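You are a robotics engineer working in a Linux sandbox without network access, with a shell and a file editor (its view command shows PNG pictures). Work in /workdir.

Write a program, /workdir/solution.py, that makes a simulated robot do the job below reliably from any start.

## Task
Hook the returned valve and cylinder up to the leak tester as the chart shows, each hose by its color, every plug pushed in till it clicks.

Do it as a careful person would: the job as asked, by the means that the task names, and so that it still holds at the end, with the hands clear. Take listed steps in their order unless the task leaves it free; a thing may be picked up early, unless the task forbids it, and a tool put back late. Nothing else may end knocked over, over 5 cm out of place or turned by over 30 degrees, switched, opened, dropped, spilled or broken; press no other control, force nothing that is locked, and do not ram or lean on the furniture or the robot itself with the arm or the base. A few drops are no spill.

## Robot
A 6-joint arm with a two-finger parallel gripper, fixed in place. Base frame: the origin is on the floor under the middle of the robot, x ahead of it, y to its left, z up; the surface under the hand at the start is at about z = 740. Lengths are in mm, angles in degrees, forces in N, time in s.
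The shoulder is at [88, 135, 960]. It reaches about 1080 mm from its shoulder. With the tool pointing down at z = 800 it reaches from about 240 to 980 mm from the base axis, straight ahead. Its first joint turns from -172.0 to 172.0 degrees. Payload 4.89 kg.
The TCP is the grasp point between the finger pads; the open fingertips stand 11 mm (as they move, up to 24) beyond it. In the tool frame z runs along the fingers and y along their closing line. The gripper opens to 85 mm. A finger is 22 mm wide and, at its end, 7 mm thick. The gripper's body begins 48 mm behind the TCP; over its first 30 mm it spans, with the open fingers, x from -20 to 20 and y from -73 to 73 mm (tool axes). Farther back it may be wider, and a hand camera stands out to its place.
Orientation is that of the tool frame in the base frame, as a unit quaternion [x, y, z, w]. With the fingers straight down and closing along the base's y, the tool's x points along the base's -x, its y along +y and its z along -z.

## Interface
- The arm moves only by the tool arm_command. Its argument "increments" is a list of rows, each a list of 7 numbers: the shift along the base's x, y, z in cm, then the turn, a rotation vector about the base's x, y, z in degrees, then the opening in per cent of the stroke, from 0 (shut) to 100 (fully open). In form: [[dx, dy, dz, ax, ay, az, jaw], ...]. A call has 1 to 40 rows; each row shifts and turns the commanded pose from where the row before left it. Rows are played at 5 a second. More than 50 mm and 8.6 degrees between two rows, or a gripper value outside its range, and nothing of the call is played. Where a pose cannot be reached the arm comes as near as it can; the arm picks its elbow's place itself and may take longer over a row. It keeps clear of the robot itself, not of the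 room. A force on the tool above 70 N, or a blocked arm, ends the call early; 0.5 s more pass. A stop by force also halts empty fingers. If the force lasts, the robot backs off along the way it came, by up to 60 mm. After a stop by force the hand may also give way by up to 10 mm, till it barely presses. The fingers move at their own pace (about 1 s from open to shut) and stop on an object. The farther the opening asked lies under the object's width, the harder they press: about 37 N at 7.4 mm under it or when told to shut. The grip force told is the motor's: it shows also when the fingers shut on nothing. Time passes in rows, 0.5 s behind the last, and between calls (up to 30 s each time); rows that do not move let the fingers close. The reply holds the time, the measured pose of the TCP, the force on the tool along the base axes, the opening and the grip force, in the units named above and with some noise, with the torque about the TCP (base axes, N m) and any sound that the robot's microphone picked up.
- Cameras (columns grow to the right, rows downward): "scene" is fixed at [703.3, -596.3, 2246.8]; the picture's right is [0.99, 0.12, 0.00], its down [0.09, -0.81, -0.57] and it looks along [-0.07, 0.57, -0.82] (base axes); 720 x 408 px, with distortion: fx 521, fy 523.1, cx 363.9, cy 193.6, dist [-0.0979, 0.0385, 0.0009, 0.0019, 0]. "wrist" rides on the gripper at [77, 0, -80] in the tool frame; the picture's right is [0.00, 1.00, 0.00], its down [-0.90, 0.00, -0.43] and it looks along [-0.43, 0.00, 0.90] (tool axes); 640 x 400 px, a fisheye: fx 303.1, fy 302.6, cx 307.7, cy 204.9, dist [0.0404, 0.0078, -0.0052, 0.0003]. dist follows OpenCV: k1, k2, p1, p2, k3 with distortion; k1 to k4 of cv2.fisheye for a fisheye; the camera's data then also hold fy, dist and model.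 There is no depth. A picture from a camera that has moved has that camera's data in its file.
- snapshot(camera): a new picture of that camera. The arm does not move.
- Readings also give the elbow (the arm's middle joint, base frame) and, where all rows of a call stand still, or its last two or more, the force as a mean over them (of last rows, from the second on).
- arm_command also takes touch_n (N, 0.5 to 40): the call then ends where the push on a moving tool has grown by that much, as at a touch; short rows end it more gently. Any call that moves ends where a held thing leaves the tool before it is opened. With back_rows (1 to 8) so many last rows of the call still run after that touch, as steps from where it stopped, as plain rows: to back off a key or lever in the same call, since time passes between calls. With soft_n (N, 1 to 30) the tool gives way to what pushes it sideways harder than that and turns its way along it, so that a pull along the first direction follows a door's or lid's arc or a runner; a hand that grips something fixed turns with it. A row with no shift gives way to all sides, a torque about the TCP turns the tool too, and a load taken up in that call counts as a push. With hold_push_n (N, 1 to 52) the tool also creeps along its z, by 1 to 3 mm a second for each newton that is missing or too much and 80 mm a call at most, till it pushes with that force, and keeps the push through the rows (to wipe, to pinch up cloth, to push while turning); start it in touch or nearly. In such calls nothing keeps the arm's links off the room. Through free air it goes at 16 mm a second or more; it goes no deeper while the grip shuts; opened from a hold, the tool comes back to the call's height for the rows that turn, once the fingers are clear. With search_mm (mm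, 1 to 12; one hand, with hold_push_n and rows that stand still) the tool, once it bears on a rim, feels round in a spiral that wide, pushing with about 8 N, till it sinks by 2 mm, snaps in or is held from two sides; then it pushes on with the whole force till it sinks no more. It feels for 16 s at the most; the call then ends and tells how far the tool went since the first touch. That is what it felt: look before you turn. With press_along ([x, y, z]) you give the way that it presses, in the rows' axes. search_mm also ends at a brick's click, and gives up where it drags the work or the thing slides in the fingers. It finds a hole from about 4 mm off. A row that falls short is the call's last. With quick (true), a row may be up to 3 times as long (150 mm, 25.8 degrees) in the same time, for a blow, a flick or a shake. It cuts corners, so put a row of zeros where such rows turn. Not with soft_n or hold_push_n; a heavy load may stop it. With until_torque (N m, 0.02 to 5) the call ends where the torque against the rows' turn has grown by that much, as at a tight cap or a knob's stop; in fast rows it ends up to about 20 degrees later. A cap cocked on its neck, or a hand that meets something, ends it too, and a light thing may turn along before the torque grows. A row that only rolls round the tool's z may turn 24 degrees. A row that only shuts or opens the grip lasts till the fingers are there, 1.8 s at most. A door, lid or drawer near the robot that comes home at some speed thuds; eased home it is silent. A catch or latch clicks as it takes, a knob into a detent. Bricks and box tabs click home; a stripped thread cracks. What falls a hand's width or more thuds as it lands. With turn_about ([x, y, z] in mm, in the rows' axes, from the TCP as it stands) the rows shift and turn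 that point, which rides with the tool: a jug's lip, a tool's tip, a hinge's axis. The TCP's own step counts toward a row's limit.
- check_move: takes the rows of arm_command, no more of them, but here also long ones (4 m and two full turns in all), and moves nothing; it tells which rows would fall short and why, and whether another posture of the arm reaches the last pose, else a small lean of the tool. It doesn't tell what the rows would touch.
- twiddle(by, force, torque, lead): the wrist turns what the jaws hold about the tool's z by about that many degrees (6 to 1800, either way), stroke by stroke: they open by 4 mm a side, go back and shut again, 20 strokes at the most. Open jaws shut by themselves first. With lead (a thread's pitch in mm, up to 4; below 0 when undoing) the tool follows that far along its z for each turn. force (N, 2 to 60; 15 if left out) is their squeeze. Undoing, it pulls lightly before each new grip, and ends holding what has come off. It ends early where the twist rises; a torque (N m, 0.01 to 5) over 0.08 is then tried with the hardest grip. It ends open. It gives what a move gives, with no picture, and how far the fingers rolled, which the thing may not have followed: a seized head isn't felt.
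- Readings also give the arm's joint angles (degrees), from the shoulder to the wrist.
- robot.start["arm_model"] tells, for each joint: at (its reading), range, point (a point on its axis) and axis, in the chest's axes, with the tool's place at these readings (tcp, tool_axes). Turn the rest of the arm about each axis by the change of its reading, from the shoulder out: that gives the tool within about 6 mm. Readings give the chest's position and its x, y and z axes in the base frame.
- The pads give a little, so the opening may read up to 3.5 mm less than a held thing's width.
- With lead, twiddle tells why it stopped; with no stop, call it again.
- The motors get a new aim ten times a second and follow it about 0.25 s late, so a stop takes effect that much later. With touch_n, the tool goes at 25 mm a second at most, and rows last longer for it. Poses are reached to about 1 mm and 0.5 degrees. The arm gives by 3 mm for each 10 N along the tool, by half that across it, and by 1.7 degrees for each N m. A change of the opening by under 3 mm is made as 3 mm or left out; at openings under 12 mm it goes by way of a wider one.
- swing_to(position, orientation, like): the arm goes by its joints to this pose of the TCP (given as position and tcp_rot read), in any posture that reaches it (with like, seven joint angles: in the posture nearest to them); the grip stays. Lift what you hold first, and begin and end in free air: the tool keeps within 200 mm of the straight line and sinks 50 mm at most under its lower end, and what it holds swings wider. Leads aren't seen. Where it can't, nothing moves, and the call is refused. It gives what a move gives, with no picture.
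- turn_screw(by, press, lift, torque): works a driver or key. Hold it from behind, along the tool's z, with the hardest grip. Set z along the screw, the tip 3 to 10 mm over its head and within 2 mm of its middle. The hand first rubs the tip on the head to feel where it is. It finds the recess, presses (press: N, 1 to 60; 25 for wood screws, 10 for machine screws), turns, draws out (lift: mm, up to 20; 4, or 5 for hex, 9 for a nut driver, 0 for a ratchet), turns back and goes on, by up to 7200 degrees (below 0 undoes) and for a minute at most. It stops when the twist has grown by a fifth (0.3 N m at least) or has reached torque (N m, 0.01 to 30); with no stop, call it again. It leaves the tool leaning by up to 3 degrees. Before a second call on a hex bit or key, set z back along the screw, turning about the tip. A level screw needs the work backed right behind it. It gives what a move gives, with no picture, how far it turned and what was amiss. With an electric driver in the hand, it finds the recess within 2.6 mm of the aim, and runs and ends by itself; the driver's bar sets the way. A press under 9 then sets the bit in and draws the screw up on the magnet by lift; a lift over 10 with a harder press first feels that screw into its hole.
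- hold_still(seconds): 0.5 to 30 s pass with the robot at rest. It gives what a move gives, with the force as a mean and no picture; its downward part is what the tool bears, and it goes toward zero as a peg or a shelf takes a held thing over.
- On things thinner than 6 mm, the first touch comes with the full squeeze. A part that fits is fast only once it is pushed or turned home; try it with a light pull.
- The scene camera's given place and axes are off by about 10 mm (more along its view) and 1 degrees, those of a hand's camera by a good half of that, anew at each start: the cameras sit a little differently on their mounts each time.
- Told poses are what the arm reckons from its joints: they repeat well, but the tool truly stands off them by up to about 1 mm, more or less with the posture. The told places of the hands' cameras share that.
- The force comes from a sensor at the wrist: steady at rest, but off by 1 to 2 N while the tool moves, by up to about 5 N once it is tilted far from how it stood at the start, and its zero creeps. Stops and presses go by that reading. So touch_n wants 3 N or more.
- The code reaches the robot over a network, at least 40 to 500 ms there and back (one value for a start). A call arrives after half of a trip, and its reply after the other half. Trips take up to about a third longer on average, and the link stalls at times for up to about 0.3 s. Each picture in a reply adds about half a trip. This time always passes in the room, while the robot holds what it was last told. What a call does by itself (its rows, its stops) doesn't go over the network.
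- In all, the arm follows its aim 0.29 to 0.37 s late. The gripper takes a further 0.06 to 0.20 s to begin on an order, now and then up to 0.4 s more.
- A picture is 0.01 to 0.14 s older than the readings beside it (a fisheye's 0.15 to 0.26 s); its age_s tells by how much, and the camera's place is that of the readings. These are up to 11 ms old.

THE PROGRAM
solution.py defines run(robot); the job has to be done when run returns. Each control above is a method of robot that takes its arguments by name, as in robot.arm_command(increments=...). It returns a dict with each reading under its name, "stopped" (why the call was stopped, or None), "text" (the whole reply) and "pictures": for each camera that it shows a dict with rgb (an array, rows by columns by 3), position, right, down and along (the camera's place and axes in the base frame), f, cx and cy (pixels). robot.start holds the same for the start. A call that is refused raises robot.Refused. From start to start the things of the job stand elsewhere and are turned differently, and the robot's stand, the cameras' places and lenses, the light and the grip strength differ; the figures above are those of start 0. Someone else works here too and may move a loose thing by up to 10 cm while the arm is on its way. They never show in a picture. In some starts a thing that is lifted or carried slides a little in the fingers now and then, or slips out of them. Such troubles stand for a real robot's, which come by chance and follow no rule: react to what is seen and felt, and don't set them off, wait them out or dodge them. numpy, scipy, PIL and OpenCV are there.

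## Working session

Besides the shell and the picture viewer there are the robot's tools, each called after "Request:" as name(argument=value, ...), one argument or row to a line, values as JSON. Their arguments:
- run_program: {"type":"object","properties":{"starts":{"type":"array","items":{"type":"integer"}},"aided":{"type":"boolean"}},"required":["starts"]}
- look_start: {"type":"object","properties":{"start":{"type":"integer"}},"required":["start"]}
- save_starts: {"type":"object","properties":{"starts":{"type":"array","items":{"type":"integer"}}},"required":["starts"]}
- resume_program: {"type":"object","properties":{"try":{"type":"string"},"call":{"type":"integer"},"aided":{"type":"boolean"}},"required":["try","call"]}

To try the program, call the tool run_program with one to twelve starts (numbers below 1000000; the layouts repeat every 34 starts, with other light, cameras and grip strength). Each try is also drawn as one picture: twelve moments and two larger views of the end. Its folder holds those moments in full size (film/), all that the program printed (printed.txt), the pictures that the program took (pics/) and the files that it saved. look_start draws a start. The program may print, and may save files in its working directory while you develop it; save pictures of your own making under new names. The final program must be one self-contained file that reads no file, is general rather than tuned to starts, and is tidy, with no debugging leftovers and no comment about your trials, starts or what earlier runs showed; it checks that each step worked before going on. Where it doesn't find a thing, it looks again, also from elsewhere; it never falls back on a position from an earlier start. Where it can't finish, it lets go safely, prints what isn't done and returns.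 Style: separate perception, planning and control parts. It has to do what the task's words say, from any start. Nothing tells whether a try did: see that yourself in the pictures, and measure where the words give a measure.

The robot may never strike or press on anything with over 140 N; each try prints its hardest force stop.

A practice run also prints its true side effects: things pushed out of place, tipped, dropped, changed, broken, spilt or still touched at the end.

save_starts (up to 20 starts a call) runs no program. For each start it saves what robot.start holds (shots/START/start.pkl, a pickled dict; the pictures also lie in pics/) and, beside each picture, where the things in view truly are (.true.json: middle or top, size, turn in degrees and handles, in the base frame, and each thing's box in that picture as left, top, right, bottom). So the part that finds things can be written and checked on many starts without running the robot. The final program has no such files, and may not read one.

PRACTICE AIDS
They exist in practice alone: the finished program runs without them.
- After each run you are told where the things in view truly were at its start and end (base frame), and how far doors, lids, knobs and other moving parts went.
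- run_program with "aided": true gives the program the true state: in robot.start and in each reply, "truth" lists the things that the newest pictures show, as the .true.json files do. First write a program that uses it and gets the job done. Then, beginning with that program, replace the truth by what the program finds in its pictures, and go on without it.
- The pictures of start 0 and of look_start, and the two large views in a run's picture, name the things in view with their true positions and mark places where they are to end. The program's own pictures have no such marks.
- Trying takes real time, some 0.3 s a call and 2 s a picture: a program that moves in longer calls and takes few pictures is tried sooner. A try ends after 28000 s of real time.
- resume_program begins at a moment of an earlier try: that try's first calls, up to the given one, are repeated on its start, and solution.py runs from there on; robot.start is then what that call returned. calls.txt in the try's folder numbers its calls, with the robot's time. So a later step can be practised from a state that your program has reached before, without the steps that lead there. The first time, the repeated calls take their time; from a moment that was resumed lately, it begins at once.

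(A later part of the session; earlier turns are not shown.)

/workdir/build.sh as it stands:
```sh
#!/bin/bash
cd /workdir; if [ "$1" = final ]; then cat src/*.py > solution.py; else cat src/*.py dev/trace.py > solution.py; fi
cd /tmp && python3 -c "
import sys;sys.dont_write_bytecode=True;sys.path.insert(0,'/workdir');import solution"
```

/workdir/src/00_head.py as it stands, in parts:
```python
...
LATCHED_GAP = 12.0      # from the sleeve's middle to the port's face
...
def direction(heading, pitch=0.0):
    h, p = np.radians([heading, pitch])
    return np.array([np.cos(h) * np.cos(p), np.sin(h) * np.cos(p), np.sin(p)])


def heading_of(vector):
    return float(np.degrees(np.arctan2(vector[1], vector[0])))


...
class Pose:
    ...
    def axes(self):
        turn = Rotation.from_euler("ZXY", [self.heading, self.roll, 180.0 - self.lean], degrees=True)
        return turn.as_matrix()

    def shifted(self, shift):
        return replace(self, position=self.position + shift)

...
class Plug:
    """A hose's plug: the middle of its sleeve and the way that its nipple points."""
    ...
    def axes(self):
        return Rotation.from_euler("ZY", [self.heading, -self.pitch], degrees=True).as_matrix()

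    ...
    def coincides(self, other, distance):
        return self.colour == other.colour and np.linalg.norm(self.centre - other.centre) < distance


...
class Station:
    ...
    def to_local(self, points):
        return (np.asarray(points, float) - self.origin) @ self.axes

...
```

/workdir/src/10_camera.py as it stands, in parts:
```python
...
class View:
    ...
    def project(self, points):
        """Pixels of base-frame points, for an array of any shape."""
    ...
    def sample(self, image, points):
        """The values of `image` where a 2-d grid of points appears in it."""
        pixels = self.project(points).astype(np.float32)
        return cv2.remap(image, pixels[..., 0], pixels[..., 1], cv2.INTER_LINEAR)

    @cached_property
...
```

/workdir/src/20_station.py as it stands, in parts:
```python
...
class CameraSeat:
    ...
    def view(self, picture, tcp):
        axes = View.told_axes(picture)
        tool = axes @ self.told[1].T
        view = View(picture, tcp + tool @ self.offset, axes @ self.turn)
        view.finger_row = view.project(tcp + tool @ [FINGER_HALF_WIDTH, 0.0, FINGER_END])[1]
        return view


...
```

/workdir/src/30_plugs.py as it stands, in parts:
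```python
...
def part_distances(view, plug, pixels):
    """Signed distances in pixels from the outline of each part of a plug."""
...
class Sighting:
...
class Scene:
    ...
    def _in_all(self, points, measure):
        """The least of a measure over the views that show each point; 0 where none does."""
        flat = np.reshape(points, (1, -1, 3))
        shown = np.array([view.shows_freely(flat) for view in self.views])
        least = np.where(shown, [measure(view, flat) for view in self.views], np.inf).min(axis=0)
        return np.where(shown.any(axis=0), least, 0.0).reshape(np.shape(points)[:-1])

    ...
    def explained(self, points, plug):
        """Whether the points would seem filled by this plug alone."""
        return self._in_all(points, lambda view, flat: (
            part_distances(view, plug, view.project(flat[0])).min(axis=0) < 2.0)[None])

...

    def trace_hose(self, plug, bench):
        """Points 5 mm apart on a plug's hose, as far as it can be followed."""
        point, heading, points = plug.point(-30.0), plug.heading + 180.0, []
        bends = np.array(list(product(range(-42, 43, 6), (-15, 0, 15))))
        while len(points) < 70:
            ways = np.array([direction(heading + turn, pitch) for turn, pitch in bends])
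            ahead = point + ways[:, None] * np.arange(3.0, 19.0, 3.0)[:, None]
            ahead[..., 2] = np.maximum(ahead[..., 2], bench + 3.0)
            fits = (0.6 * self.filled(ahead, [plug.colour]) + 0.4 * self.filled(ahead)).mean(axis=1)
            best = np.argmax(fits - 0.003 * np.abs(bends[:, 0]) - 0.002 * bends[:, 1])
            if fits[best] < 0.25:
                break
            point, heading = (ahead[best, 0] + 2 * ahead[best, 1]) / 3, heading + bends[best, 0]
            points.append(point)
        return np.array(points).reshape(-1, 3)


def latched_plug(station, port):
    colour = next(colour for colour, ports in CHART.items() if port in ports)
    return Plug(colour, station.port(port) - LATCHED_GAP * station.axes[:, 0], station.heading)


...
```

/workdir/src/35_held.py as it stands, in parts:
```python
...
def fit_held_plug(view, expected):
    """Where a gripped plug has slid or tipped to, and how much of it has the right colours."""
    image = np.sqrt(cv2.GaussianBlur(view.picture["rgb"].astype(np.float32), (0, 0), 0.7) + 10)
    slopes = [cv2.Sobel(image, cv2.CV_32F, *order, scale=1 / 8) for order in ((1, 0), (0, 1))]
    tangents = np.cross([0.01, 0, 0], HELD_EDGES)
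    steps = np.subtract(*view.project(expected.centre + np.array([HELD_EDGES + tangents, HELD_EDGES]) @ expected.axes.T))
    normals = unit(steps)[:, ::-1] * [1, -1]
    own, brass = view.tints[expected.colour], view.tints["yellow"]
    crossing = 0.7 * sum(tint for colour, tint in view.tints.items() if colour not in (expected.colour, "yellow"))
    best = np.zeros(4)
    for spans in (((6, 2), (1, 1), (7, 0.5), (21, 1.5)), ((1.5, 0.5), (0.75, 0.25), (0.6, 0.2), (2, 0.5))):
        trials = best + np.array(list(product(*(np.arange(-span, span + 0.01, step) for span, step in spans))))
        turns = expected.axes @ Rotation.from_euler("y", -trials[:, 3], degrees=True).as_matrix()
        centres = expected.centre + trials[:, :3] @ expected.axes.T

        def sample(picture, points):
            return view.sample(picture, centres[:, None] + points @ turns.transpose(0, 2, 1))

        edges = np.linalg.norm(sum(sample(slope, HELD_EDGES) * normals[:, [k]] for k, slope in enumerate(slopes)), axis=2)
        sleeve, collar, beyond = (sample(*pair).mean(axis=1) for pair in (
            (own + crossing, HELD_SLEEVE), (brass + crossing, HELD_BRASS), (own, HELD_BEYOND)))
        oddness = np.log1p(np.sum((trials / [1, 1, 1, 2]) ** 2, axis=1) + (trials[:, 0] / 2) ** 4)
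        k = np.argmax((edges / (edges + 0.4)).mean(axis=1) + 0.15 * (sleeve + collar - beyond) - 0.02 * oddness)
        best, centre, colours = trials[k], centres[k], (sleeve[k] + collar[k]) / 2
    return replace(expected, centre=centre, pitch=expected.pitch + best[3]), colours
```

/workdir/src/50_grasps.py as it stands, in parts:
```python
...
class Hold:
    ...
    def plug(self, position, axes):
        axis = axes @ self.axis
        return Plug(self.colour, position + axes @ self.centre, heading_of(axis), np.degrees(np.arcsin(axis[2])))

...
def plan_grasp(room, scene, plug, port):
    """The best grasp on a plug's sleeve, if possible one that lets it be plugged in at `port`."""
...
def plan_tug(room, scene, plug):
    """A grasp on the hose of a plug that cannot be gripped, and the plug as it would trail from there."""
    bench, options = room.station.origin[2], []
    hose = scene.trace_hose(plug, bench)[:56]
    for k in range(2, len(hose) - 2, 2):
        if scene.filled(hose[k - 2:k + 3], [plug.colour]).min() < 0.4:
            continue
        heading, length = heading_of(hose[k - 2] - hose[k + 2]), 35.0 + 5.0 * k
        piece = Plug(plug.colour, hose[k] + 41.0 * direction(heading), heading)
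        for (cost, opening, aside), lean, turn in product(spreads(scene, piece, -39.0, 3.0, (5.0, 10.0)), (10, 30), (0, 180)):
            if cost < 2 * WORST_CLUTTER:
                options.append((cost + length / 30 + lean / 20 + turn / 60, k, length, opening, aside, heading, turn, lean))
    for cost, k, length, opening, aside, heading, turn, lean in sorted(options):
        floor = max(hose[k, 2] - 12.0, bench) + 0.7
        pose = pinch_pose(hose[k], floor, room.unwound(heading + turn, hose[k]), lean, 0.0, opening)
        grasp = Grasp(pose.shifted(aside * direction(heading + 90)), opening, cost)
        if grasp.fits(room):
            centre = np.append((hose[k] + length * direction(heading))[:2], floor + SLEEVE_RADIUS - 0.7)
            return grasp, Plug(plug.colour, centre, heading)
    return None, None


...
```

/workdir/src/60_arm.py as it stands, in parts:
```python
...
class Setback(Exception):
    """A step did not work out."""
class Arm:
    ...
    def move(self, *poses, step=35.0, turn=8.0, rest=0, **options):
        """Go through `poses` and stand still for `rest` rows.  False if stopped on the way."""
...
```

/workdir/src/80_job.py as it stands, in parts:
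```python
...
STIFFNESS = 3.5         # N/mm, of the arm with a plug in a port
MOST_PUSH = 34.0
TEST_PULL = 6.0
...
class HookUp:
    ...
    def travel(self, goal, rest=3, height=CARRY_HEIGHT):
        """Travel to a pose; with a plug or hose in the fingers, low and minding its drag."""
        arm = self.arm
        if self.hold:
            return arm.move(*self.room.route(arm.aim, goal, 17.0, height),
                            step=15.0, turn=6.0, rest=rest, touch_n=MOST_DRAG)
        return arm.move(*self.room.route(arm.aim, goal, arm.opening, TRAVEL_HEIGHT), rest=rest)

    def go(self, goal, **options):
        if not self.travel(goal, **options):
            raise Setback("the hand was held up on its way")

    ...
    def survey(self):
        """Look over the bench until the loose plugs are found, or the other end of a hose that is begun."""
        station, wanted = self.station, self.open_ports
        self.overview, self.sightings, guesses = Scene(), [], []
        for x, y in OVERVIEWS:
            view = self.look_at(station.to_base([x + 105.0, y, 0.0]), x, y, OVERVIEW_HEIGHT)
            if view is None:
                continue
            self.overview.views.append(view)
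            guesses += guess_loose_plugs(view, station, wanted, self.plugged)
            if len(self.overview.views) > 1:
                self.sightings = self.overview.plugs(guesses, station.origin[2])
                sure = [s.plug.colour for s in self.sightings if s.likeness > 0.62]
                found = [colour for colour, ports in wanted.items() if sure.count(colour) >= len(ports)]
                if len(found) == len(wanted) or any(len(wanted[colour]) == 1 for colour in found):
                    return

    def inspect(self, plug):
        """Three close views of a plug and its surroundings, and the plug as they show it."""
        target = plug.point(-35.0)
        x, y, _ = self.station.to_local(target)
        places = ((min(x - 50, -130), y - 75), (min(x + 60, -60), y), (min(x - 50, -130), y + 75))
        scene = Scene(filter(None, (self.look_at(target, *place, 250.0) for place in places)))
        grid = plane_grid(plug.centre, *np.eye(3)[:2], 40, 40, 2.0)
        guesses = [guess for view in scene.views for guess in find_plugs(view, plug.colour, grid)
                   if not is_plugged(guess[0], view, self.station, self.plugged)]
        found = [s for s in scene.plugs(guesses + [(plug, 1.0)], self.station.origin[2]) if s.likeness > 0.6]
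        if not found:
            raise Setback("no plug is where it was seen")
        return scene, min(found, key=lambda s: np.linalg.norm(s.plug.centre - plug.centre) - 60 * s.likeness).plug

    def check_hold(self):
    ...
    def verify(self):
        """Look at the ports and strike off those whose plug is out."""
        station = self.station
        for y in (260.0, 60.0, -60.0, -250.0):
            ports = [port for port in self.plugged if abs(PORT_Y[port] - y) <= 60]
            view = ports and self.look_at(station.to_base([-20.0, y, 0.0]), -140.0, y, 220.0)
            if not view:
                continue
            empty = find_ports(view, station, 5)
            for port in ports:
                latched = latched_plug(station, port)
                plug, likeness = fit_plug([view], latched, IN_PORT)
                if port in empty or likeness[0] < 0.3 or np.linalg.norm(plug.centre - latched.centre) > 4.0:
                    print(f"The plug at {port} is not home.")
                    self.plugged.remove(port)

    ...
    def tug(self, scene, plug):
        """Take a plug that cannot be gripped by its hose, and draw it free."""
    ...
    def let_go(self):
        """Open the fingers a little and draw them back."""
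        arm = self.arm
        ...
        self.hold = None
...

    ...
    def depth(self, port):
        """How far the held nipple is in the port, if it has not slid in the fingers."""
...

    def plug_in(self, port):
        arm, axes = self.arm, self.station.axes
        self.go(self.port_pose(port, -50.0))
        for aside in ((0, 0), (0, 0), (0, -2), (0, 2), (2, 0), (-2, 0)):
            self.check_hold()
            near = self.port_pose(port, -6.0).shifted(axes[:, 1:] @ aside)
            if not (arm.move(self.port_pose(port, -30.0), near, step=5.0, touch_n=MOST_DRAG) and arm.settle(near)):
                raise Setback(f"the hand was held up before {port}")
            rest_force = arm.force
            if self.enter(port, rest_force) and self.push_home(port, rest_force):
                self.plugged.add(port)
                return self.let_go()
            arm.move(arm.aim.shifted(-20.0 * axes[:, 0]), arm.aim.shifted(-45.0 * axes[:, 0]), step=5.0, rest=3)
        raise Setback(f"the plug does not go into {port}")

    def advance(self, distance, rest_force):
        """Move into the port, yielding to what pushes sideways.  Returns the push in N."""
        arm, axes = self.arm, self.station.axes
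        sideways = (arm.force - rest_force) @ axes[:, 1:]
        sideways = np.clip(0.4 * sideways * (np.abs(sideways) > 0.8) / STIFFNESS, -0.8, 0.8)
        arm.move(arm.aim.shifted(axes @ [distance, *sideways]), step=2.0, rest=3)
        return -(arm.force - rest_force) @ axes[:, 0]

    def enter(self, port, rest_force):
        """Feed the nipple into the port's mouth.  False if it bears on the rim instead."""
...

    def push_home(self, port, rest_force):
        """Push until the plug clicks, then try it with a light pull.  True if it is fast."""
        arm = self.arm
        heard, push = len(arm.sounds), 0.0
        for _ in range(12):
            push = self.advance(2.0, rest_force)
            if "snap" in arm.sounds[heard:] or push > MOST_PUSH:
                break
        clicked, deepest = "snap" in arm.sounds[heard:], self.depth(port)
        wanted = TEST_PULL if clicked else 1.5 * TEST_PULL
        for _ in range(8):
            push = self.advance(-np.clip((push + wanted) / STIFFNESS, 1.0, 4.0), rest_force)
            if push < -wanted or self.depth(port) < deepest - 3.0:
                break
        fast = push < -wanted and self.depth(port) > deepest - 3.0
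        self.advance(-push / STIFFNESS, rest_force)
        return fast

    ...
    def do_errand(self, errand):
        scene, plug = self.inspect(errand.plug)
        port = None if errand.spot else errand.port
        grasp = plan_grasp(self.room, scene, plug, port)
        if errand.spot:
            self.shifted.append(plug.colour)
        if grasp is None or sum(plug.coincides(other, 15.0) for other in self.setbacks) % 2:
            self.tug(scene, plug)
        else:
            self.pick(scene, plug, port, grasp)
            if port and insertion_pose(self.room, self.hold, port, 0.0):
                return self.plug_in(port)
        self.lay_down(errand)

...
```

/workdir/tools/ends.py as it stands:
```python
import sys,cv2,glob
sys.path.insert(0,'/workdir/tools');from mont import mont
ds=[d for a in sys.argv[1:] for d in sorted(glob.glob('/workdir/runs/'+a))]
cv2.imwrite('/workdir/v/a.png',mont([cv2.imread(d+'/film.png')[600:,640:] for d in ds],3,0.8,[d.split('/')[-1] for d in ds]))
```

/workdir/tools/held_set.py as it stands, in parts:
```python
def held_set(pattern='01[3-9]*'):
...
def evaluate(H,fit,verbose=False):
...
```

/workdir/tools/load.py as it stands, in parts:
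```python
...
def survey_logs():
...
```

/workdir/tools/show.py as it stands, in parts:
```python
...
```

```bash
cd /workdir && grep -h check_hold runs/015*/log.txt | cut -d'>' -f2 | cut -c1-150; cat > /tmp/t.py <<'E'
exec(open('tools/load.py').read());exec(open('tools/held_set.py').read())
H=held_set()
evaluate(H,lambda v,g:fit_held_plug(v,g)[0],True)
s=open('src/35_held.py').read().replace("((6, 2), (1, 1)","((12, 2), (1, 1)")
exec(s)
evaluate(H,lambda v,g:fit_held_plug(v,g)[0],True)
E
python3 /tmp/t.py
```

```text
 green[-74.1, 220.9, 49.4] h-0 p-0.1 err[-0.6, 0.8, 0.1] tilt90 hold[-2.5, 0.5, 26.2] lean29.9 w16.8 gf36.4 L0.99
 green[-75.4, 89.9, 50.8] h0 p0.8 err[0.2, 0.6, 0.4] tilt91 hold[-1.5, 0.5, 23.5] lean29.8 w16.8 gf36.2 L0.99
 red[-76.7, -29.4, 50.4] h-0 p5.6 err[-1.1, 0.2, 1.2] tilt96 hold[-1.4, 0.5, 20.3] lean24.7 w16.8 gf37.1 L0.92
 yellow[-74.6, -309.5, 48.9] h-0 p0.6 err[0.2, 0.7, 0.6] tilt90 hold[-2.6, 0.2, 22.9] lean29.4 w16.8 gf37.1 L1.00
 yellow[-74.9, -90.7, 49.8] h0 p0.2 err[-0.0, 0.4, 0.4] tilt90 hold[-1.6, 0.2, 23.8] lean30.0 w16.8 gf36.1 L1.00
 blue[-74.5, 300.2, 50.4] h-0 p0.2 err[-0.2, 0.3, 0.1] tilt90 hold[-1.7, 0.5, 23.3] lean29.5 w16.8 gf36.7 L0.96
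 blue[-73.6, 28.5, 52.6] h0 p-0.0 err[-9.4, 0.1, 3.2] tilt90 hold[-3.9, -0.7, 20.8] lean29.9 w16.4 gf37.1 L0.63
 blue[-74.8, 31.0, 49.6] h-1 p1.0 err[0.0, 0.4, 0.2] tilt91 hold[-2.4, 0.3, 24.1] lean28.7 w16.8 gf37.4 L0.88
 green[-75.1, 220.4, 49.5] h-0 p-0.5 err[-0.5, 0.9, 0.7] tilt90 hold[-1.9, 0.7, 30.1] lean30.3 w15.2 gf37.6 L0.80
 green[-75.0, 91.6, 50.7] h-0 p-0.1 err[-0.3, 0.7, -0.1] tilt90 hold[-2.6, 0.5, 22.8] lean29.8 w16.8 gf37.1 L0.97
 red[-75.7, -189.1, 49.1] h-0 p2.9 err[-0.4, 0.8, 0.3] tilt93 hold[-1.7, 0.5, 22.6] lean27.9 w16.8 gf36.8 L0.88
 red[-76.1, -30.3, 50.5] h-0 p-0.3 err[0.6, 1.1, -0.3] tilt89 hold[-2.5, 0.8, 23.7] lean30.8 w16.8 gf36.9 L0.88
 blue[-76.1, 30.7, 49.8] h0 p0.4 err[-0.8, 1.3, 0.0] tilt90 hold[-1.5, 0.7, 22.6] lean29.5 w16.8 gf36.4 L0.83
 blue[-75.5, 300.2, 50.1] h0 p0.8 err[-0.2, 0.8, -0.7] tilt91 hold[-1.4, 0.5, 23.5] lean29.6 w16.8 gf36.6 L0.70
 yellow[-74.7, -309.2, 50.4] h-0 p2.1 err[0.6, 0.9, -0.4] tilt93 hold[-1.3, 0.8, 22.7] lean28.3 w16.8 gf36.7 L0.99
 yellow[-75.5, -90.1, 51.2] h-0 p-0.8 err[-0.2, 0.8, 0.5] tilt89 hold[-1.9, 0.5, 22.4] lean31.4 w16.8 gf36.7 L0.98
 red[-76.9, -189.2, 50.8] h0 p2.1 err[-0.4, -0.2, -1.0] tilt92 hold[-1.4, 0.5, 27.2] lean27.8 w16.8 gf31.7 L0.94
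 red[-75.8, -29.0, 48.8] h-0 p0.5 err[-0.6, 0.1, 0.0] tilt90 hold[-2.4, 0.7, 22.3] lean29.3 w16.8 gf31.5 L0.88
 green[-74.5, 220.6, 50.9] h-0 p-0.6 err[-0.7, 0.8, 0.1] tilt90 hold[-1.9, 0.8, 23.1] lean30.1 w16.8 gf31.8 L0.97
 green[-74.9, 91.3, 50.8] h-0 p-0.2 err[-0.4, 0.9, 0.0] tilt89 hold[-1.9, 0.7, 23.3] lean29.8 w16.8 gf31.7 L0.98
 yellow[-74.8, -309.4, 49.9] h-0 p0.2 err[-0.5, 0.5, -0.8] tilt91 hold[-1.7, 0.8, 22.7] lean30.2 w16.8 gf32.0 L1.00
 yellow[-75.9, -89.8, 50.5] h-0 p0.4 err[-0.8, 0.2, -0.3] tilt90 hold[-1.1, 0.5, 22.7] lean29.3 w16.8 gf32.0 L1.00
 blue[-75.9, 300.5, 50.1] h-0 p-0.0 err[-0.6, 0.1, -0.7] tilt90 hold[-1.4, 0.8, 22.8] lean30.0 w16.8 gf32.3 L0.95
 blue[-73.6, 31.4, 51.1] h-0 p-0.0 err[-0.6, 0.4, -0.7] tilt90 hold[-2.4, 0.7, 22.7] lean30.0 w16.8 gf32.0 L0.81
013_start1 178 red [-5.5  1.   1.6 -0.6] true moved [ 4.5 -0.2 -6.1] 1
015_start0 409 blue [-8.3  0.   2.4  0.4] true moved [ 9.8 -0.8  0.2] 0
015_start1 44 green [-5.3  0.8  1.7 -1.7] true moved [ 3.8 -0.1 -6.8] 0
tip err mean [-0.57  0.4   0.1   0.06] sd [1.4  0.5  0.58 0.62] max [8.3 1.4 2.4 1.9] n>1.5: 3 of 84Traceback (most recent call last):
  File "/tmp/t.py", line 6, in <module>
    evaluate(H,lambda v,g:fit_held_plug(v,g)[0],True)
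    ~~~~~~~~^^^^^^^^^^^^^^^^^^^^^^^^^^^^^^^^^^^^^^^^^
  File "<string>", line 21, in evaluate
  File "/tmp/t.py", line 6, in <lambda>
    evaluate(H,lambda v,g:fit_held_plug(v,g)[0],True)
                          ~~~~~~~~~~~~~^^^^^
  File "<string>", line 39, in fit_held_plug
  File "<string>", line 39, in <genexpr>
  File "<string>", line 37, in sample
  File "src", line 185, in sample
cv2.error: OpenCV(4.12.0) /io/opencv/modules/imgproc/src/imgwarp.cpp:1713: error: (-215:Assertion failed) dst.cols < SHRT_MAX && dst.rows < SHRT_MAX && src.cols < SHRT_MAX && src.rows < SHRT_MAX in function 'remap'
```

```bash
cd /workdir && python3 - <<'E'
p='src/10_camera.py';s=open(p).read()
s=s.replace('''        """The values of `image` where a 2-d grid of points appears in it."""
        pixels = self.project(points).astype(np.float32)
        return cv2.remap(image, pixels[..., 0], pixels[..., 1], cv2.INTER_LINEAR)
''','''        """The values of `image` where points appear in it."""
        pixels = self.project(points).astype(np.float32).reshape(-1, 2)
        sheet = np.pad(pixels, ((0, 256 - len(pixels) % 256), (0, 0))).reshape(-1, 256, 2)
        values = cv2.remap(image, sheet, None, cv2.INTER_LINEAR).reshape(-1, *image.shape[2:])
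        return values[:len(pixels)].reshape(*np.shape(points)[:-1], *image.shape[2:])
''')
open(p,'w').write(s)
p='src/30_plugs.py';s=open(p).read()
s=s.replace('''        flat = np.reshape(points, (1, -1, 3))
''','''        flat = np.reshape(points, (-1, 3))
''')
s=s.replace('''        return self._in_all(points, lambda view, flat: (
            part_distances(view, plug, view.project(flat[0])).min(axis=0) < 2.0)[None])''','''        return self._in_all(points, lambda view, flat: part_distances(view, plug, view.project(flat)).min(axis=0) < 2.0)''')
open(p,'w').write(s)
E
python3 /tmp/t.py
```

```text
013_start1 178 red [-5.5  1.   1.6 -0.6] true moved [ 4.5 -0.2 -6.1] 1
015_start0 409 blue [-8.3  0.   2.4  0.4] true moved [ 9.8 -0.8  0.2] 0
015_start1 44 green [-5.3  0.8  1.7 -1.7] true moved [ 3.8 -0.1 -6.8] 0
tip err mean [-0.57  0.4   0.1   0.06] sd [1.4  0.5  0.58 0.62] max [8.3 1.4 2.4 1.9] n>1.5: 3 of 84
013_start1 178 red [-5.5  1.   1.6 -0.6] true moved [ 4.5 -0.2 -6.1] 1
015_start0 409 blue [-8.3  0.   2.4  0.4] true moved [ 9.8 -0.8  0.2] 0
015_start1 44 green [-5.3  0.8  1.7 -1.7] true moved [ 3.8 -0.1 -6.8] 0
tip err mean [-0.57  0.4   0.1   0.06] sd [1.4  0.5  0.58 0.62] max [8.3 1.4 2.4 1.9] n>1.5: 3 of 84
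```

```bash
cd /workdir && grep -h inport runs/015*/log.txt | cut -c14-150
```

```text
 inport blue[-10.5, 299.9, 49.6] h1 p0.5 err[0.5, 1.1, -0.2] tilt90 0.87
 inport green[-10.7, 219.9, 50.0] h0 p0.5 err[1.0, 1.0, 0.2] tilt90 0.88
 inport green[-11.3, 90.0, 50.1] h-0 p1.0 err[-0.3, 0.5, 0.3] tilt91 0.84
 inport blue[-11.6, 30.1, 50.1] h-1 p0.8 err[0.1, 0.7, 0.4] tilt91 0.83
 inport yellow[-9.9, -90.1, 51.7] h1 p1.8 err[1.9, 0.7, 1.9] tilt90 0.88
 inport red[-10.8, -30.3, 50.6] h0 p2.1 err[0.2, 0.5, 0.8] tilt91 0.79
 inport yellow[-9.9, -309.2, 51.0] h-1 p2.2 err[1.8, 0.9, 1.2] tilt91 0.92
 inport red[-10.2, -189.9, 50.5] h-1 p2.5 err[0.8, 0.6, 0.7] tilt91 0.86
 inport blue[-10.5, 299.9, 49.6] h0 p0.4 err[0.4, 0.2, -1.1] tilt90 0.87
 inport green[-11.5, 219.7, 50.1] h0 p1.2 err[0.1, -0.1, -0.6] tilt91 0.88
 inport blue[-11.5, 30.1, 50.1] h-0 p1.3 err[-0.7, 0.5, -0.6] tilt91 0.82
 inport green[-10.7, 90.3, 50.2] h-0 p1.1 err[0.2, -0.1, -0.6] tilt90 0.84
 inport red[-10.4, -30.8, 50.5] h1 p2.7 err[0.4, 0.4, -0.3] tilt90 0.81
 inport yellow[-9.4, -90.1, 51.6] h1 p1.6 err[1.4, 0.5, 0.8] tilt90 0.88
 inport yellow[-9.4, -309.5, 50.6] h-1 p1.8 err[1.3, 0.4, -0.2] tilt90 0.93
 inport red[-10.6, -190.6, 50.2] h1 p3.2 err[1.5, 0.5, -0.7] tilt90 0.87
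```

```bash
cd /workdir && python3 - <<'E'
p='src/80_job.py';s=open(p).read()
s=s.replace("np.linalg.norm(plug.centre - latched.centre) > 4.0:","station.to_local(plug.centre)[0] < -LATCHED_GAP - 2.2:")
a=s.index('            rest_force = arm.force\n');b=s.index('    def advance(')
s=s[:a]+'''            rest_force, heard = arm.force, len(arm.sounds)
            entered = self.enter(port, rest_force) or self.clicked(heard)
            if entered and self.push_home(port, rest_force, heard) or not self.withdraw(rest_force):
                self.plugged.add(port)
                return self.let_go()
        raise Setback(f"the plug does not go into {port}")

    def clicked(self, since):
        return "snap" in self.arm.sounds[since:]

    def withdraw(self, rest_force):
        """Draw back from a port.  False if the plug turns out to be fast in it."""
        arm, ahead = self.arm, self.station.axes[:, 0]
        start = arm.aim
        self.advance(-max(-(arm.force - rest_force) @ ahead, 0.0) / STIFFNESS, rest_force)
        arm.move(arm.aim.shifted(-45.0 * ahead), step=3.0, rest=3, touch_n=15.0)
        if (start.position - arm.position) @ ahead > 8.0:
            return True
        self.advance((arm.force - rest_force) @ ahead / STIFFNESS, rest_force)
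        return False

'''+s[b:]
s=s.replace('''    def push_home(self, port, rest_force):''','''    def push_home(self, port, rest_force, heard):''')
s=s.replace('''        arm = self.arm
        heard, push = len(arm.sounds), 0.0
        for _ in range(12):
            push = self.advance(2.0, rest_force)
            if "snap" in arm.sounds[heard:] or push > MOST_PUSH:
                break
        clicked, deepest = "snap" in arm.sounds[heard:], self.depth(port)
        wanted = TEST_PULL if clicked else 1.5 * TEST_PULL
''','''        push = self.push(rest_force)
        for _ in range(12):
            if self.clicked(heard) or push > MOST_PUSH:
                break
            push = self.advance(2.0, rest_force)
        deepest, wanted = self.depth(port), TEST_PULL if self.clicked(heard) else 1.5 * TEST_PULL
''')
s=s.replace("self.advance(-max(-(arm.force - rest_force) @ ahead, 0.0) / STIFFNESS, rest_force)","self.advance(-self.push(rest_force) / STIFFNESS, rest_force)")
s=s.replace("self.advance((arm.force - rest_force) @ ahead / STIFFNESS, rest_force)","self.advance(-self.push(rest_force) / STIFFNESS, rest_force)")
s=s.replace('''        return -(arm.force - rest_force) @ axes[:, 0]
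''','''        return self.push(rest_force)
''')
s=s.replace('''    def advance(self, distance, rest_force):
        """Move into the port, yielding to what pushes sideways.  Returns the push in N."""''','''    def push(self, rest_force):
        """How hard the hand pushes towards the port."""
        return (rest_force - self.arm.force) @ self.station.axes[:, 0]

    def advance(self, distance, rest_force):
        """Move into the port, yielding to what pushes sideways.  Returns the push."""''')
s=s.replace('''        if not found:
            raise Setback("no plug is where it was seen")
        return scene, min(found, key=lambda s: np.linalg.norm(s.plug.centre - plug.centre) - 60 * s.likeness).plug
''','''        best = min(found, key=lambda s: np.linalg.norm(s.plug.centre - plug.centre) - 60 * s.likeness, default=None)
        return scene, best and best.plug
''')
s=s.replace('''"""Three close views of a plug and its surroundings, and the plug as they show it."""''','''"""Three close views of a plug and its surroundings, and the plug as they show it, if they do."""''')
s=s.replace('''        scene, plug = self.inspect(errand.plug)
        port = None if errand.spot else errand.port
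        grasp = plan_grasp(self.room, scene, plug, port)
        if errand.spot:
            self.shifted.append(plug.colour)
        if grasp is None or sum(plug.coincides(other, 15.0) for other in self.setbacks) % 2:
            self.tug(scene, plug)
''','''        scene, plug = self.inspect(errand.plug)
        failures = sum(errand.plug.coincides(other, 15.0) for other in self.setbacks)
        if plug is None and not failures:
            raise Setback("no plug is where it was seen")
        port = None if errand.spot else errand.port
        grasp = plug and plan_grasp(self.room, scene, plug, port)
        if errand.spot:
            self.shifted.append(errand.plug.colour)
        if grasp is None or failures % 2:
            self.tug(scene, plug or errand.plug)
''')
s=s.replace('''                if len(found) == len(wanted) or any(len(wanted[colour]) == 1 for colour in found):
                    return
''','''                if len(found) == len(wanted) or any(len(wanted[colour]) == 1 for colour in found):
                    return
        for port in self.plugged:
            start = latched_plug(station, port)
            if start.colour in wanted and not any(s.plug.colour == start.colour for s in self.sightings):
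                self.sightings += self.overview.far_end(start, station.origin[2])
''')
open(p,'w').write(s)

p='src/30_plugs.py';s=open(p).read()
s=s.replace('''    def trace_hose(self, plug, bench):
        """Points 5 mm apart on a plug's hose, as far as it can be followed."""''','''    def far_end(self, plug, bench):
        """A guess at the other plug of a hose, from where that is last seen; none if it is lost early."""
        hose = self.trace_hose(plug, bench, 600.0)
        if len(hose) < 20:
            return []
        heading = heading_of(hose[-8] - hose[-12])
        return [Sighting(Plug(plug.colour, hose[-8] + 30.0 * direction(heading), heading), 0.0)]

    def trace_hose(self, plug, bench, length=350.0):
        """Points 5 mm apart on a plug's hose, as far as it can be followed."""''')
s=s.replace("while len(points) < 70:","while 5.0 * len(points) < length:")
open(p,'w').write(s)
p='src/50_grasps.py';s=open(p).read()
s=s.replace("hose = scene.trace_hose(plug, bench)[:56]","hose = scene.trace_hose(plug, bench, 280.0)")
open(p,'w').write(s)
E
sed -i 's/((6, 2), (1, 1)/((10, 2), (1, 1)/' src/35_held.py; ./build.sh
```

```text
(no output)
```

Request:
run_program(
  starts=[0,19,24,26],
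  aided=true,
)

```text
start 0: the program ran to its end; ended at 1178 s after 539 calls; force stops 0; side effects: none; picture: runs/016_start0/film.png
truly, at the start (base frame, mm): blue air hose middle [446.0, 559.0, 744.0]; blue hose plug middle [455.0, 415.0, 748.0], turned 30.0 degrees; blue hose plug middle [506.0, 428.0, 748.0], turned 171.0 degrees; green air hose middle [596.0, 493.0, 744.0]; green hose plug middle [667.0, 368.0, 748.0], turned -176.0 degrees; green hose plug middle [707.0, 402.0, 748.0], turned 176.0 degrees; red air hose middle [885.0, 329.0, 802.0]; red hose plug middle [763.0, 323.0, 749.0], turned 124.0 degrees; red hose plug middle [778.0, 374.0, 748.0], turned -128.0 degrees; yellow air hose middle [830.0, 210.0, 744.0]; yellow hose plug middle [686.0, 216.0, 748.0], turned -137.0 degrees; yellow hose plug middle [698.0, 267.0, 748.0], turned -154.0 degrees
truly, at the end (base frame, mm): blue air hose middle [533.0, 484.0, 771.0]; blue hose plug middle [717.0, 476.0, 790.0], turned -48.0 degrees; blue hose plug middle [526.0, 667.0, 790.0], turned -71.0 degrees; green air hose middle [531.0, 469.0, 765.0]; green hose plug middle [674.0, 519.0, 790.0], turned -44.0 degrees; green hose plug middle [583.0, 611.0, 790.0], turned 136.0 degrees; red air hose middle [738.0, 268.0, 770.0]; red hose plug middle [759.0, 434.0, 790.0], turned 135.0 degrees; red hose plug middle [872.0, 321.0, 790.0], turned 133.0 degrees; yellow air hose middle [794.0, 235.0, 780.0]; yellow hose plug middle [802.0, 391.0, 790.0], turned -44.0 degrees; yellow hose plug middle [957.0, 236.0, 790.0], turned 143.0 degrees; hook-up chart middle [911.0, 533.0, 873.0], turned -48.0 degrees
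All four hoses are connected.

start 19: the program ran to its end; ended at 1055 s after 485 calls; force stops 0; side effects: none; picture: runs/016_start19/film.png
truly, at the start (base frame, mm): blue air hose middle [607.0, 23.0, 744.0]; blue hose plug middle [521.0, -97.0, 748.0], turned 2.0 degrees; blue hose plug middle [576.0, -114.0, 748.0], turned -18.0 degrees; green air hose middle [671.0, 65.0, 746.0]; green hose plug middle [675.0, -76.0, 749.0], turned -6.0 degrees; green hose plug middle [703.0, -73.0, 748.0], turned 5.0 degrees; red air hose middle [580.0, -371.0, 751.0]; red hose plug middle [648.0, -244.0, 749.0], turned 110.0 degrees; red hose plug middle [688.0, -277.0, 748.0], turned 121.0 degrees; yellow air hose middle [589.0, -511.0, 744.0]; yellow hose plug middle [515.0, -388.0, 748.0], turned -179.0 degrees; yellow hose plug middle [564.0, -370.0, 748.0], turned 145.0 degrees
truly, at the end (base frame, mm): blue air hose middle [638.0, -23.0, 772.0]; blue hose plug middle [744.0, -170.0, 790.0], turned -87.0 degrees; blue hose plug middle [744.0, 100.0, 790.0], turned -100.0 degrees; green air hose middle [630.0, -22.0, 765.0]; green hose plug middle [744.0, 20.0, 790.0], turned -96.0 degrees; green hose plug middle [744.0, -110.0, 790.0], turned -90.0 degrees; red air hose middle [607.0, -313.0, 768.0]; red hose plug middle [744.0, -230.0, 790.0], turned -90.0 degrees; red hose plug middle [744.0, -390.0, 790.0], turned -87.0 degrees; yellow air hose middle [613.0, -401.0, 771.0]; yellow hose plug middle [744.0, -290.0, 790.0], turned -89.0 degrees; yellow hose plug middle [744.0, -510.0, 790.0], turned 36.0 degrees
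All four hoses are connected.

start 24: the program ran to its end; ended at 1313 s after 560 calls; force stops 0; side effects: none; picture: runs/016_start24/film.png
truly, at the start (base frame, mm): blue air hose middle [-52.0, 557.0, 744.0]; blue hose plug middle [84.0, 510.0, 748.0], turned 97.0 degrees; blue hose plug middle [92.0, 561.0, 748.0], turned -122.0 degrees; green air hose middle [-12.0, 677.0, 744.0]; green hose plug middle [131.0, 664.0, 748.0], turned -121.0 degrees; green hose plug middle [127.0, 716.0, 748.0], turned -128.0 degrees; red air hose middle [573.0, 704.0, 744.0]; red hose plug middle [432.0, 674.0, 748.0], turned -120.0 degrees; red hose plug middle [431.0, 726.0, 748.0], turned 110.0 degrees; yellow air hose middle [516.0, 467.0, 744.0]; yellow hose plug middle [380.0, 512.0, 748.0], turned -153.0 degrees; yellow hose plug middle [405.0, 558.0, 748.0], turned -170.0 degrees
truly, at the end (base frame, mm): blue air hose middle [84.0, 619.0, 772.0]; blue hose plug middle [220.0, 744.0, 790.0], turned 10.0 degrees; blue hose plug middle [-50.0, 744.0, 790.0], turned 99.0 degrees; green air hose middle [95.0, 606.0, 765.0]; green hose plug middle [160.0, 743.0, 790.0], turned 8.0 degrees; green hose plug middle [30.0, 743.0, 790.0], turned -179.0 degrees; red air hose middle [362.0, 608.0, 766.0]; red hose plug middle [280.0, 743.0, 790.0], turned 1.0 degrees; red hose plug middle [440.0, 743.0, 790.0], turned 1.0 degrees; yellow air hose middle [451.0, 614.0, 772.0]; yellow hose plug middle [560.0, 744.0, 790.0], turned -7.0 degrees; yellow hose plug middle [340.0, 744.0, 790.0], turned -175.0 degrees
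All four hoses are connected.

start 26: the program ran to its end; ended at 976 s after 473 calls; force stops 0; side effects: none; picture: runs/016_start26/film.png
truly, at the start (base frame, mm): blue air hose middle [406.0, 459.0, 744.0]; blue hose plug middle [495.0, 346.0, 748.0], turned 65.0 degrees; blue hose plug middle [530.0, 385.0, 748.0], turned -154.0 degrees; green air hose middle [549.0, 603.0, 744.0]; green hose plug middle [584.0, 476.0, 748.0], turned 69.0 degrees; green hose plug middle [635.0, 484.0, 748.0], turned 164.0 degrees; red air hose middle [722.0, 244.0, 744.0]; red hose plug middle [604.0, 327.0, 748.0], turned 102.0 degrees; red hose plug middle [640.0, 363.0, 748.0], turned 60.0 degrees; yellow air hose middle [852.0, 148.0, 744.0]; yellow hose plug middle [707.0, 190.0, 748.0], turned -139.0 degrees; yellow hose plug middle [777.0, 279.0, 748.0], turned 67.0 degrees
truly, at the end (base frame, mm): blue air hose middle [533.0, 484.0, 771.0]; blue hose plug middle [717.0, 477.0, 790.0], turned -43.0 degrees; blue hose plug middle [526.0, 667.0, 790.0], turned -65.0 degrees; green air hose middle [551.0, 453.0, 766.0]; green hose plug middle [674.0, 518.0, 790.0], turned -45.0 degrees; green hose plug middle [583.0, 611.0, 790.0], turned 141.0 degrees; red air hose middle [721.0, 281.0, 767.0]; red hose plug middle [759.0, 434.0, 790.0], turned -48.0 degrees; red hose plug middle [872.0, 321.0, 790.0], turned 170.0 degrees; yellow air hose middle [788.0, 222.0, 766.0]; yellow hose plug middle [802.0, 392.0, 790.0], turned -44.0 degrees; yellow hose plug middle [957.0, 236.0, 790.0], turned -29.0 degrees
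All four hoses are connected.
```

```bash
cd /workdir && python3 tools/brief.py 40 '016_*' && python3 tools/ends.py '016_*'; grep -h cpu runs/016*/log.txt
```

```text
== 016_start0
   now y[-216,-133]h123 y[-172,-106]h122 r[-87,-112]h118 r[-41,-87]h120 g[-124,-12]h-99 b[-195,145]h-121 b[-239,171]h-121 g[-72,-17]h-101
27 y[-216,-133]h123->Bout c45.8 lay_down   now y[-177,-84]h87 y[-338,-134]h125
49 b[-239,171]h-121->INout c48.5 lay_down   now b[-339,174]h-112 b[-197,124]h-94
74 b[-197,124]h-94->SUPPLYout c48.8 lay_down   now b[-296,93]h-108 b[-373,145]h-122L0.66
100 y[-177,-84]h86->NOSEout c45.6 lay_down   now y[-296,-84]h102 y[-361,-108]h110
125 r[-86,-112]h118->AoutHIGH c36.1 lay_down   now r[-197,-122]h-34 r[-200,-36]h-7
150 g[-71,-16]h-92->LEAK c34.3 SNAP   now g[-127,84]h-54 b[-291,116]h-86
190 g[-127,84]h-54->VENT c0.0 SNAP   now y[-361,-108]h111 b[-376,130]h-99L0.66
234 r[-196,-122]h-34->REAR c47.9 SNAP   now y[-265,-88]h95 r[-233,23]h59
277 y[-265,-88]h95->Bout c74.0 tug lay_down <stop None>   now r[-228,-11]h72 y[-321,-67]h90 y[-322,-162]h103L0.55 y[-316,-188]h-76L0.54
299 r[-228,-11]h72->A c0.0 SNAP   now y[-383,-90]h123 b[-375,130]h-99L0.66 y[-316,-198]h-75L0.60
342 b[-292,116]h-87->SUPPLY c59.8 SNAP   now b[-369,134]h-122L0.67
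387 b[-369,134]h-122->IN c2.1 SNAP   now 
430 y[-321,-64]h93->NOSE c62.4 SNAP   now y[-242,-171]h115
471 y[-242,-171]h115->B c18.0 tug lay_down <stop None>   now y[-155,-111]h60 y[-238,-325]h-158L0.53
493 y[-154,-111]h60->B c1.1 SNAP verify
== 016_start19
   now y[-191,-171]h112 r[-107,-45]h50 r[-68,-78]h51 b[-234,102]h-114 b[-179,85]h-116 g[-54,126]h-93 g[-81,123]h-86 y[-239,-189]h110
27 y[-239,-189]h110->Bout c71.3 tug lay_down   now r[-73,-86]h53 y[-192,-237]h51 y[-338,-187]h77
50 r[-73,-86]h53->REAR c33.5 SNAP   now 
90 r[-109,-44]h44->A c0.0 SNAP   now 
129 y[-192,-235]h49->NOSE c47.5 SNAP   now y[-337,-174]h114
172 y[-337,-174]h114->B c2.5 SNAP   now 
214 b[-234,102]h-115->INout c56.8 lay_down   now b[-175,59]h-84 b[-350,102]h-117L0.68
240 b[-175,58]h-84->SUPPLY c45.4 SNAP   now b[-342,108]h-117L0.69
284 b[-342,108]h-117->IN c0.8 SNAP   now 
326 g[-54,126]h-91->LEAK c49.3 lay_down   now g[-177,134]h-104 g[-236,261]h-96
350 g[-177,134]h-104->LEAK c46.9 tug lay_down   now g[-116,142]h-4 g[-173,109]h-11
372 g[-116,142]h-4->LEAK c38.5 SNAP   now g[-152,131]h12L0.66
418 g[-152,131]h12->VENT c20.6 tug lay_down   now g[-109,99]h12
438 g[-109,99]h12->VENT c0.7 SNAP verify
== 016_start24
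   now y[-198,-156]h63 y[-243,-131]h62 r[-29,-181]h92 r[-81,-182]h92 g[-91,118]h-86 g[-40,123]h-87 b[-193,157]h-99 b[-244,165]h-98
27 y[-243,-131]h62->Bout c48.8 lay_down   now y[-207,-160]h56 y[-340,-125]h79
50 y[-207,-160]h56->NOSEout c49.1 lay_down   now y[-293,-159]h87 y[-338,-143]h83
74 r[-82,-182]h92->Aout c33.3 lay_down   now r[-194,-27]h26 r[-118,-143]h8
96 b[-244,166]h-98->INout c48.4 lay_down   now b[-346,165]h-98L0.67
119 b[-192,150]h-76->SUPPLYout c47.4 lay_down   now b[-295,119]h-111 b[-356,154]h-115L0.68
145 b[-295,119]h-111->SUPPLYout c59.4 lay_down   now b[-415,113]h-130L0.71 b[-355,59]h-119L0.71
171 g[-91,118]h-87->VENTout c34.5 lay_down < thud>   now g[-170,79]h-50 g[-95,141]h-37 b[-431,94]h-137 b[-363,49]h-129L0.71
195 g[-95,141]h-37->LEAK c36.1 SNAP   now g[-160,61]h-62
233 g[-160,61]h-62->VENT c0.0 SNAP   now b[-430,94]h-138 b[-363,49]h-129L0.71
276 r[-118,-143]h8->REAR c38.8 SNAP   now r[-175,29]h65 y[-241,-172]h68
316 y[-241,-172]h68->Bout c71.1 tug lay_down   now r[-148,28]h65 y[-324,-149]h59 y[-260,-207]h46
338 r[-148,28]h65->A c10.0 SNAP   now b[-430,94]h-138 b[-363,49]h-128L0.71
382 y[-259,-207]h47->NOSE c55.3 SNAP   now 
426 y[-323,-139]h113->B c0.0 SNAP   now b[-430,94]h-138 b[-363,49]h-128
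470 b[-363,49]h-128->SUPPLY c67.4 SNAP   now b[-374,140]h-126L0.69
515 b[-374,140]h-126->IN c0.7 SNAP verify
== 016_start26
   now y[-109,-153]h93 y[-219,-167]h105 r[-145,3]h88 r[-197,3]h90 g[-105,124]h-127 g[-64,92]h-127 b[-259,94]h-86 b[-208,97]h-88
27 y[-109,-153]h93->NOSE c40.0 SNAP   now y[-211,-160]h76
66 y[-211,-160]h76->B c18.0 tug lay_down   now y[-264,-92]h96
88 y[-264,-92]h96->B c0.0 SNAP   now 
129 b[-259,94]h-86->INout c50.9 lay_down   now b[-348,93]h-93L0.66
155 b[-207,95]h-71->SUPPLYout c49.2 lay_down   now b[-294,93]h-85
181 g[-105,124]h-127->VENTout c40.1 lay_down   now g[-201,86]h-15 g[-173,137]h-19
213 r[-145,4]h89->REAR c42.0 SNAP   now r[-177,-19]h66
252 r[-177,-19]h66->A c0.0 SNAP   now b[-347,90]h-86L0.59
301 g[-173,137]h-19->LEAK c45.2 SNAP   now g[-141,36]h-80
343 g[-141,36]h-80->VENT c0.8 SNAP   now b[-348,91]h-87L0.63
383 b[-294,93]h-85->SUPPLY c60.1 SNAP   now b[-342,104]h-115L0.65
426 b[-342,104]h-115->IN c3.0 SNAP verify
[539 t1178] cpu 70
[485 t1055] cpu 50
[560 t1312] cpu 72
[473 t976] cpu 60
```

View /workdir/v/a.png

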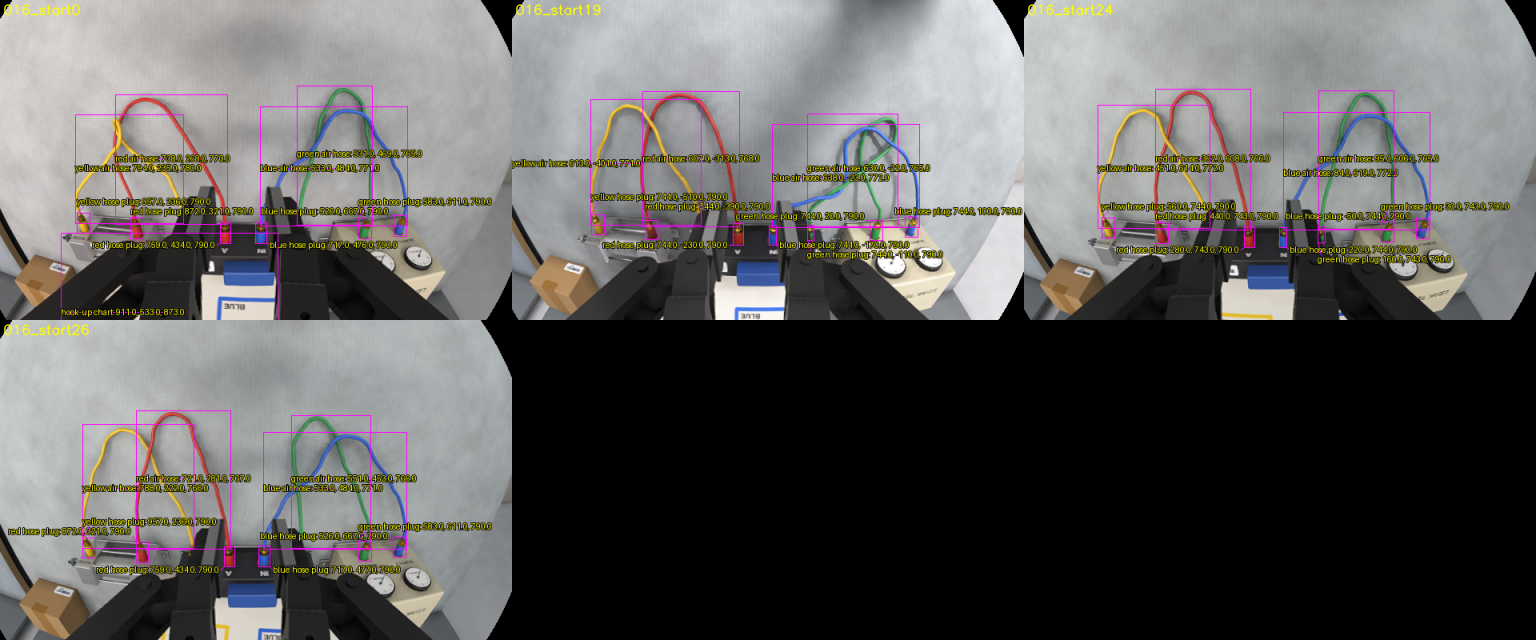

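```bash
cd /workdir && sed -n '/^\[171/,/^\[195/p' runs/016_start24/log.txt | cut -c1-220; sed -n '/^\[277/,/^\[299/p' runs/016_start0/log.txt | cut -c1-220; python3 tools/show.py 016_start24:174,193,320 016_start26:70 016_start19:31,330,354,422 016_start0:281,299,475,493
```

```text
[171 t415]    survey => 3 views, y[-293, -155]h85L0.90 r[-118, -143]h7L0.87 r[-194, -27]h26L0.87 y[-337, -142]h82L0.87 g[-91, 118]h-87L0.80 g[-40, 122]h-88L0.79 b[-415, 113]h-130L0.71 b[-355, 59]h-119L0.71
[171 t415] do_errand <green[-91.3, 118.2, 9.9] h-87 p4.2 err[0.4, -0.7, 1.3] tilt90 L0 ->VENTout c34.5>
[175 t425]    inspect => green[-91.1, 118.9, 8.4] h-84 p-3.1 err[-0.3, -0.5, -0.2] tilt90
[178 t432] grip G(P[-91.1, 126.0, 27.0] h-85 l15 r0 o34.0 c6.0); green[-90.5, 118.6, 8.5] h-85 p0.0 err[0.1, 0.1, -0.1] tilt90; 15.00; 19.50
[185 t447] lay_down <green[-91.3, 118.2, 9.9] h-87 p4.2 err[0.4, -0.7, 1.3] tilt90 L0 ->VENTout c34.5>
[190 t467]     call: None thud [0.2, 0.5, -0.9]
[195 t476]    survey => 3 views, y[-293, -155]h85L0.89 r[-118, -143]h8L0.88 y[-337, -142]h82L0.88 r[-194, -27]h26L0.87 g[-170, 79]h-50L0.83 g[-95, 141]h-37L0.82 b[-431, 94]h-137L0.72 b[-363, 49]h-129L0.71
[277 t607]     adv 1.0:1 2.3:3 3.3:6 4.0:8 4.4:9 5.8:5 7.2:8 8.3:12 8.9:17 9.3:20 SNAP 13.4:14 13.3:3(-2,-3) 13.3:-6(-3,-2) 13.3:-8 13.4:-3 finger x -2.3
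[277 t607]    survey => 2 views, y[-265, -88]h95L0.85 r[-233, 23]h59L0.85 b[-291, 116]h-86L0.74
[277 t607] do_errand <yellow[-265.4, -88.2, 11.1] h95 p-0.0 err[-0.0, -0.4, 2.7] tilt90 L0 ->Bout c74.0>
[283 t616]    inspect => yellow[-265.8, -87.8, 9.3] h95 p-0.4 err[0.4, 0.0, 0.9] tilt90
[283 t616] tug ; yellow[-265.8, -87.8, 9.3] h95 p-0.4 err[0.4, 0.0, 0.9] tilt90
[284 t622] grip G(P[-239.4, -269.0, 26.2] h95 l10 r0 o26.0 c6.9); yellow[-254.3, -80.5, 8.5] h95 p0.0 err[6.8, -12.0, 0.1] tilt90; 2.00; 10.00
[291 t636] lay_down <yellow[-265.4, -88.2, 11.1] h95 p-0.0 err[-0.0, -0.4, 2.7] tilt90 L0 ->Bout c74.0>
[293 t649]     call: stopped in row 9: the force on the tool changed by None [0.4, -0.6, 2.6]
[299 t662]    survey => 2 views, r[-228, -11]h72L0.84 y[-321, -67]h90L0.78 b[-291, 115]h-87L0.74 y[-322, -162]h103L0.55 y[-316, -188]h-76L0.54
```

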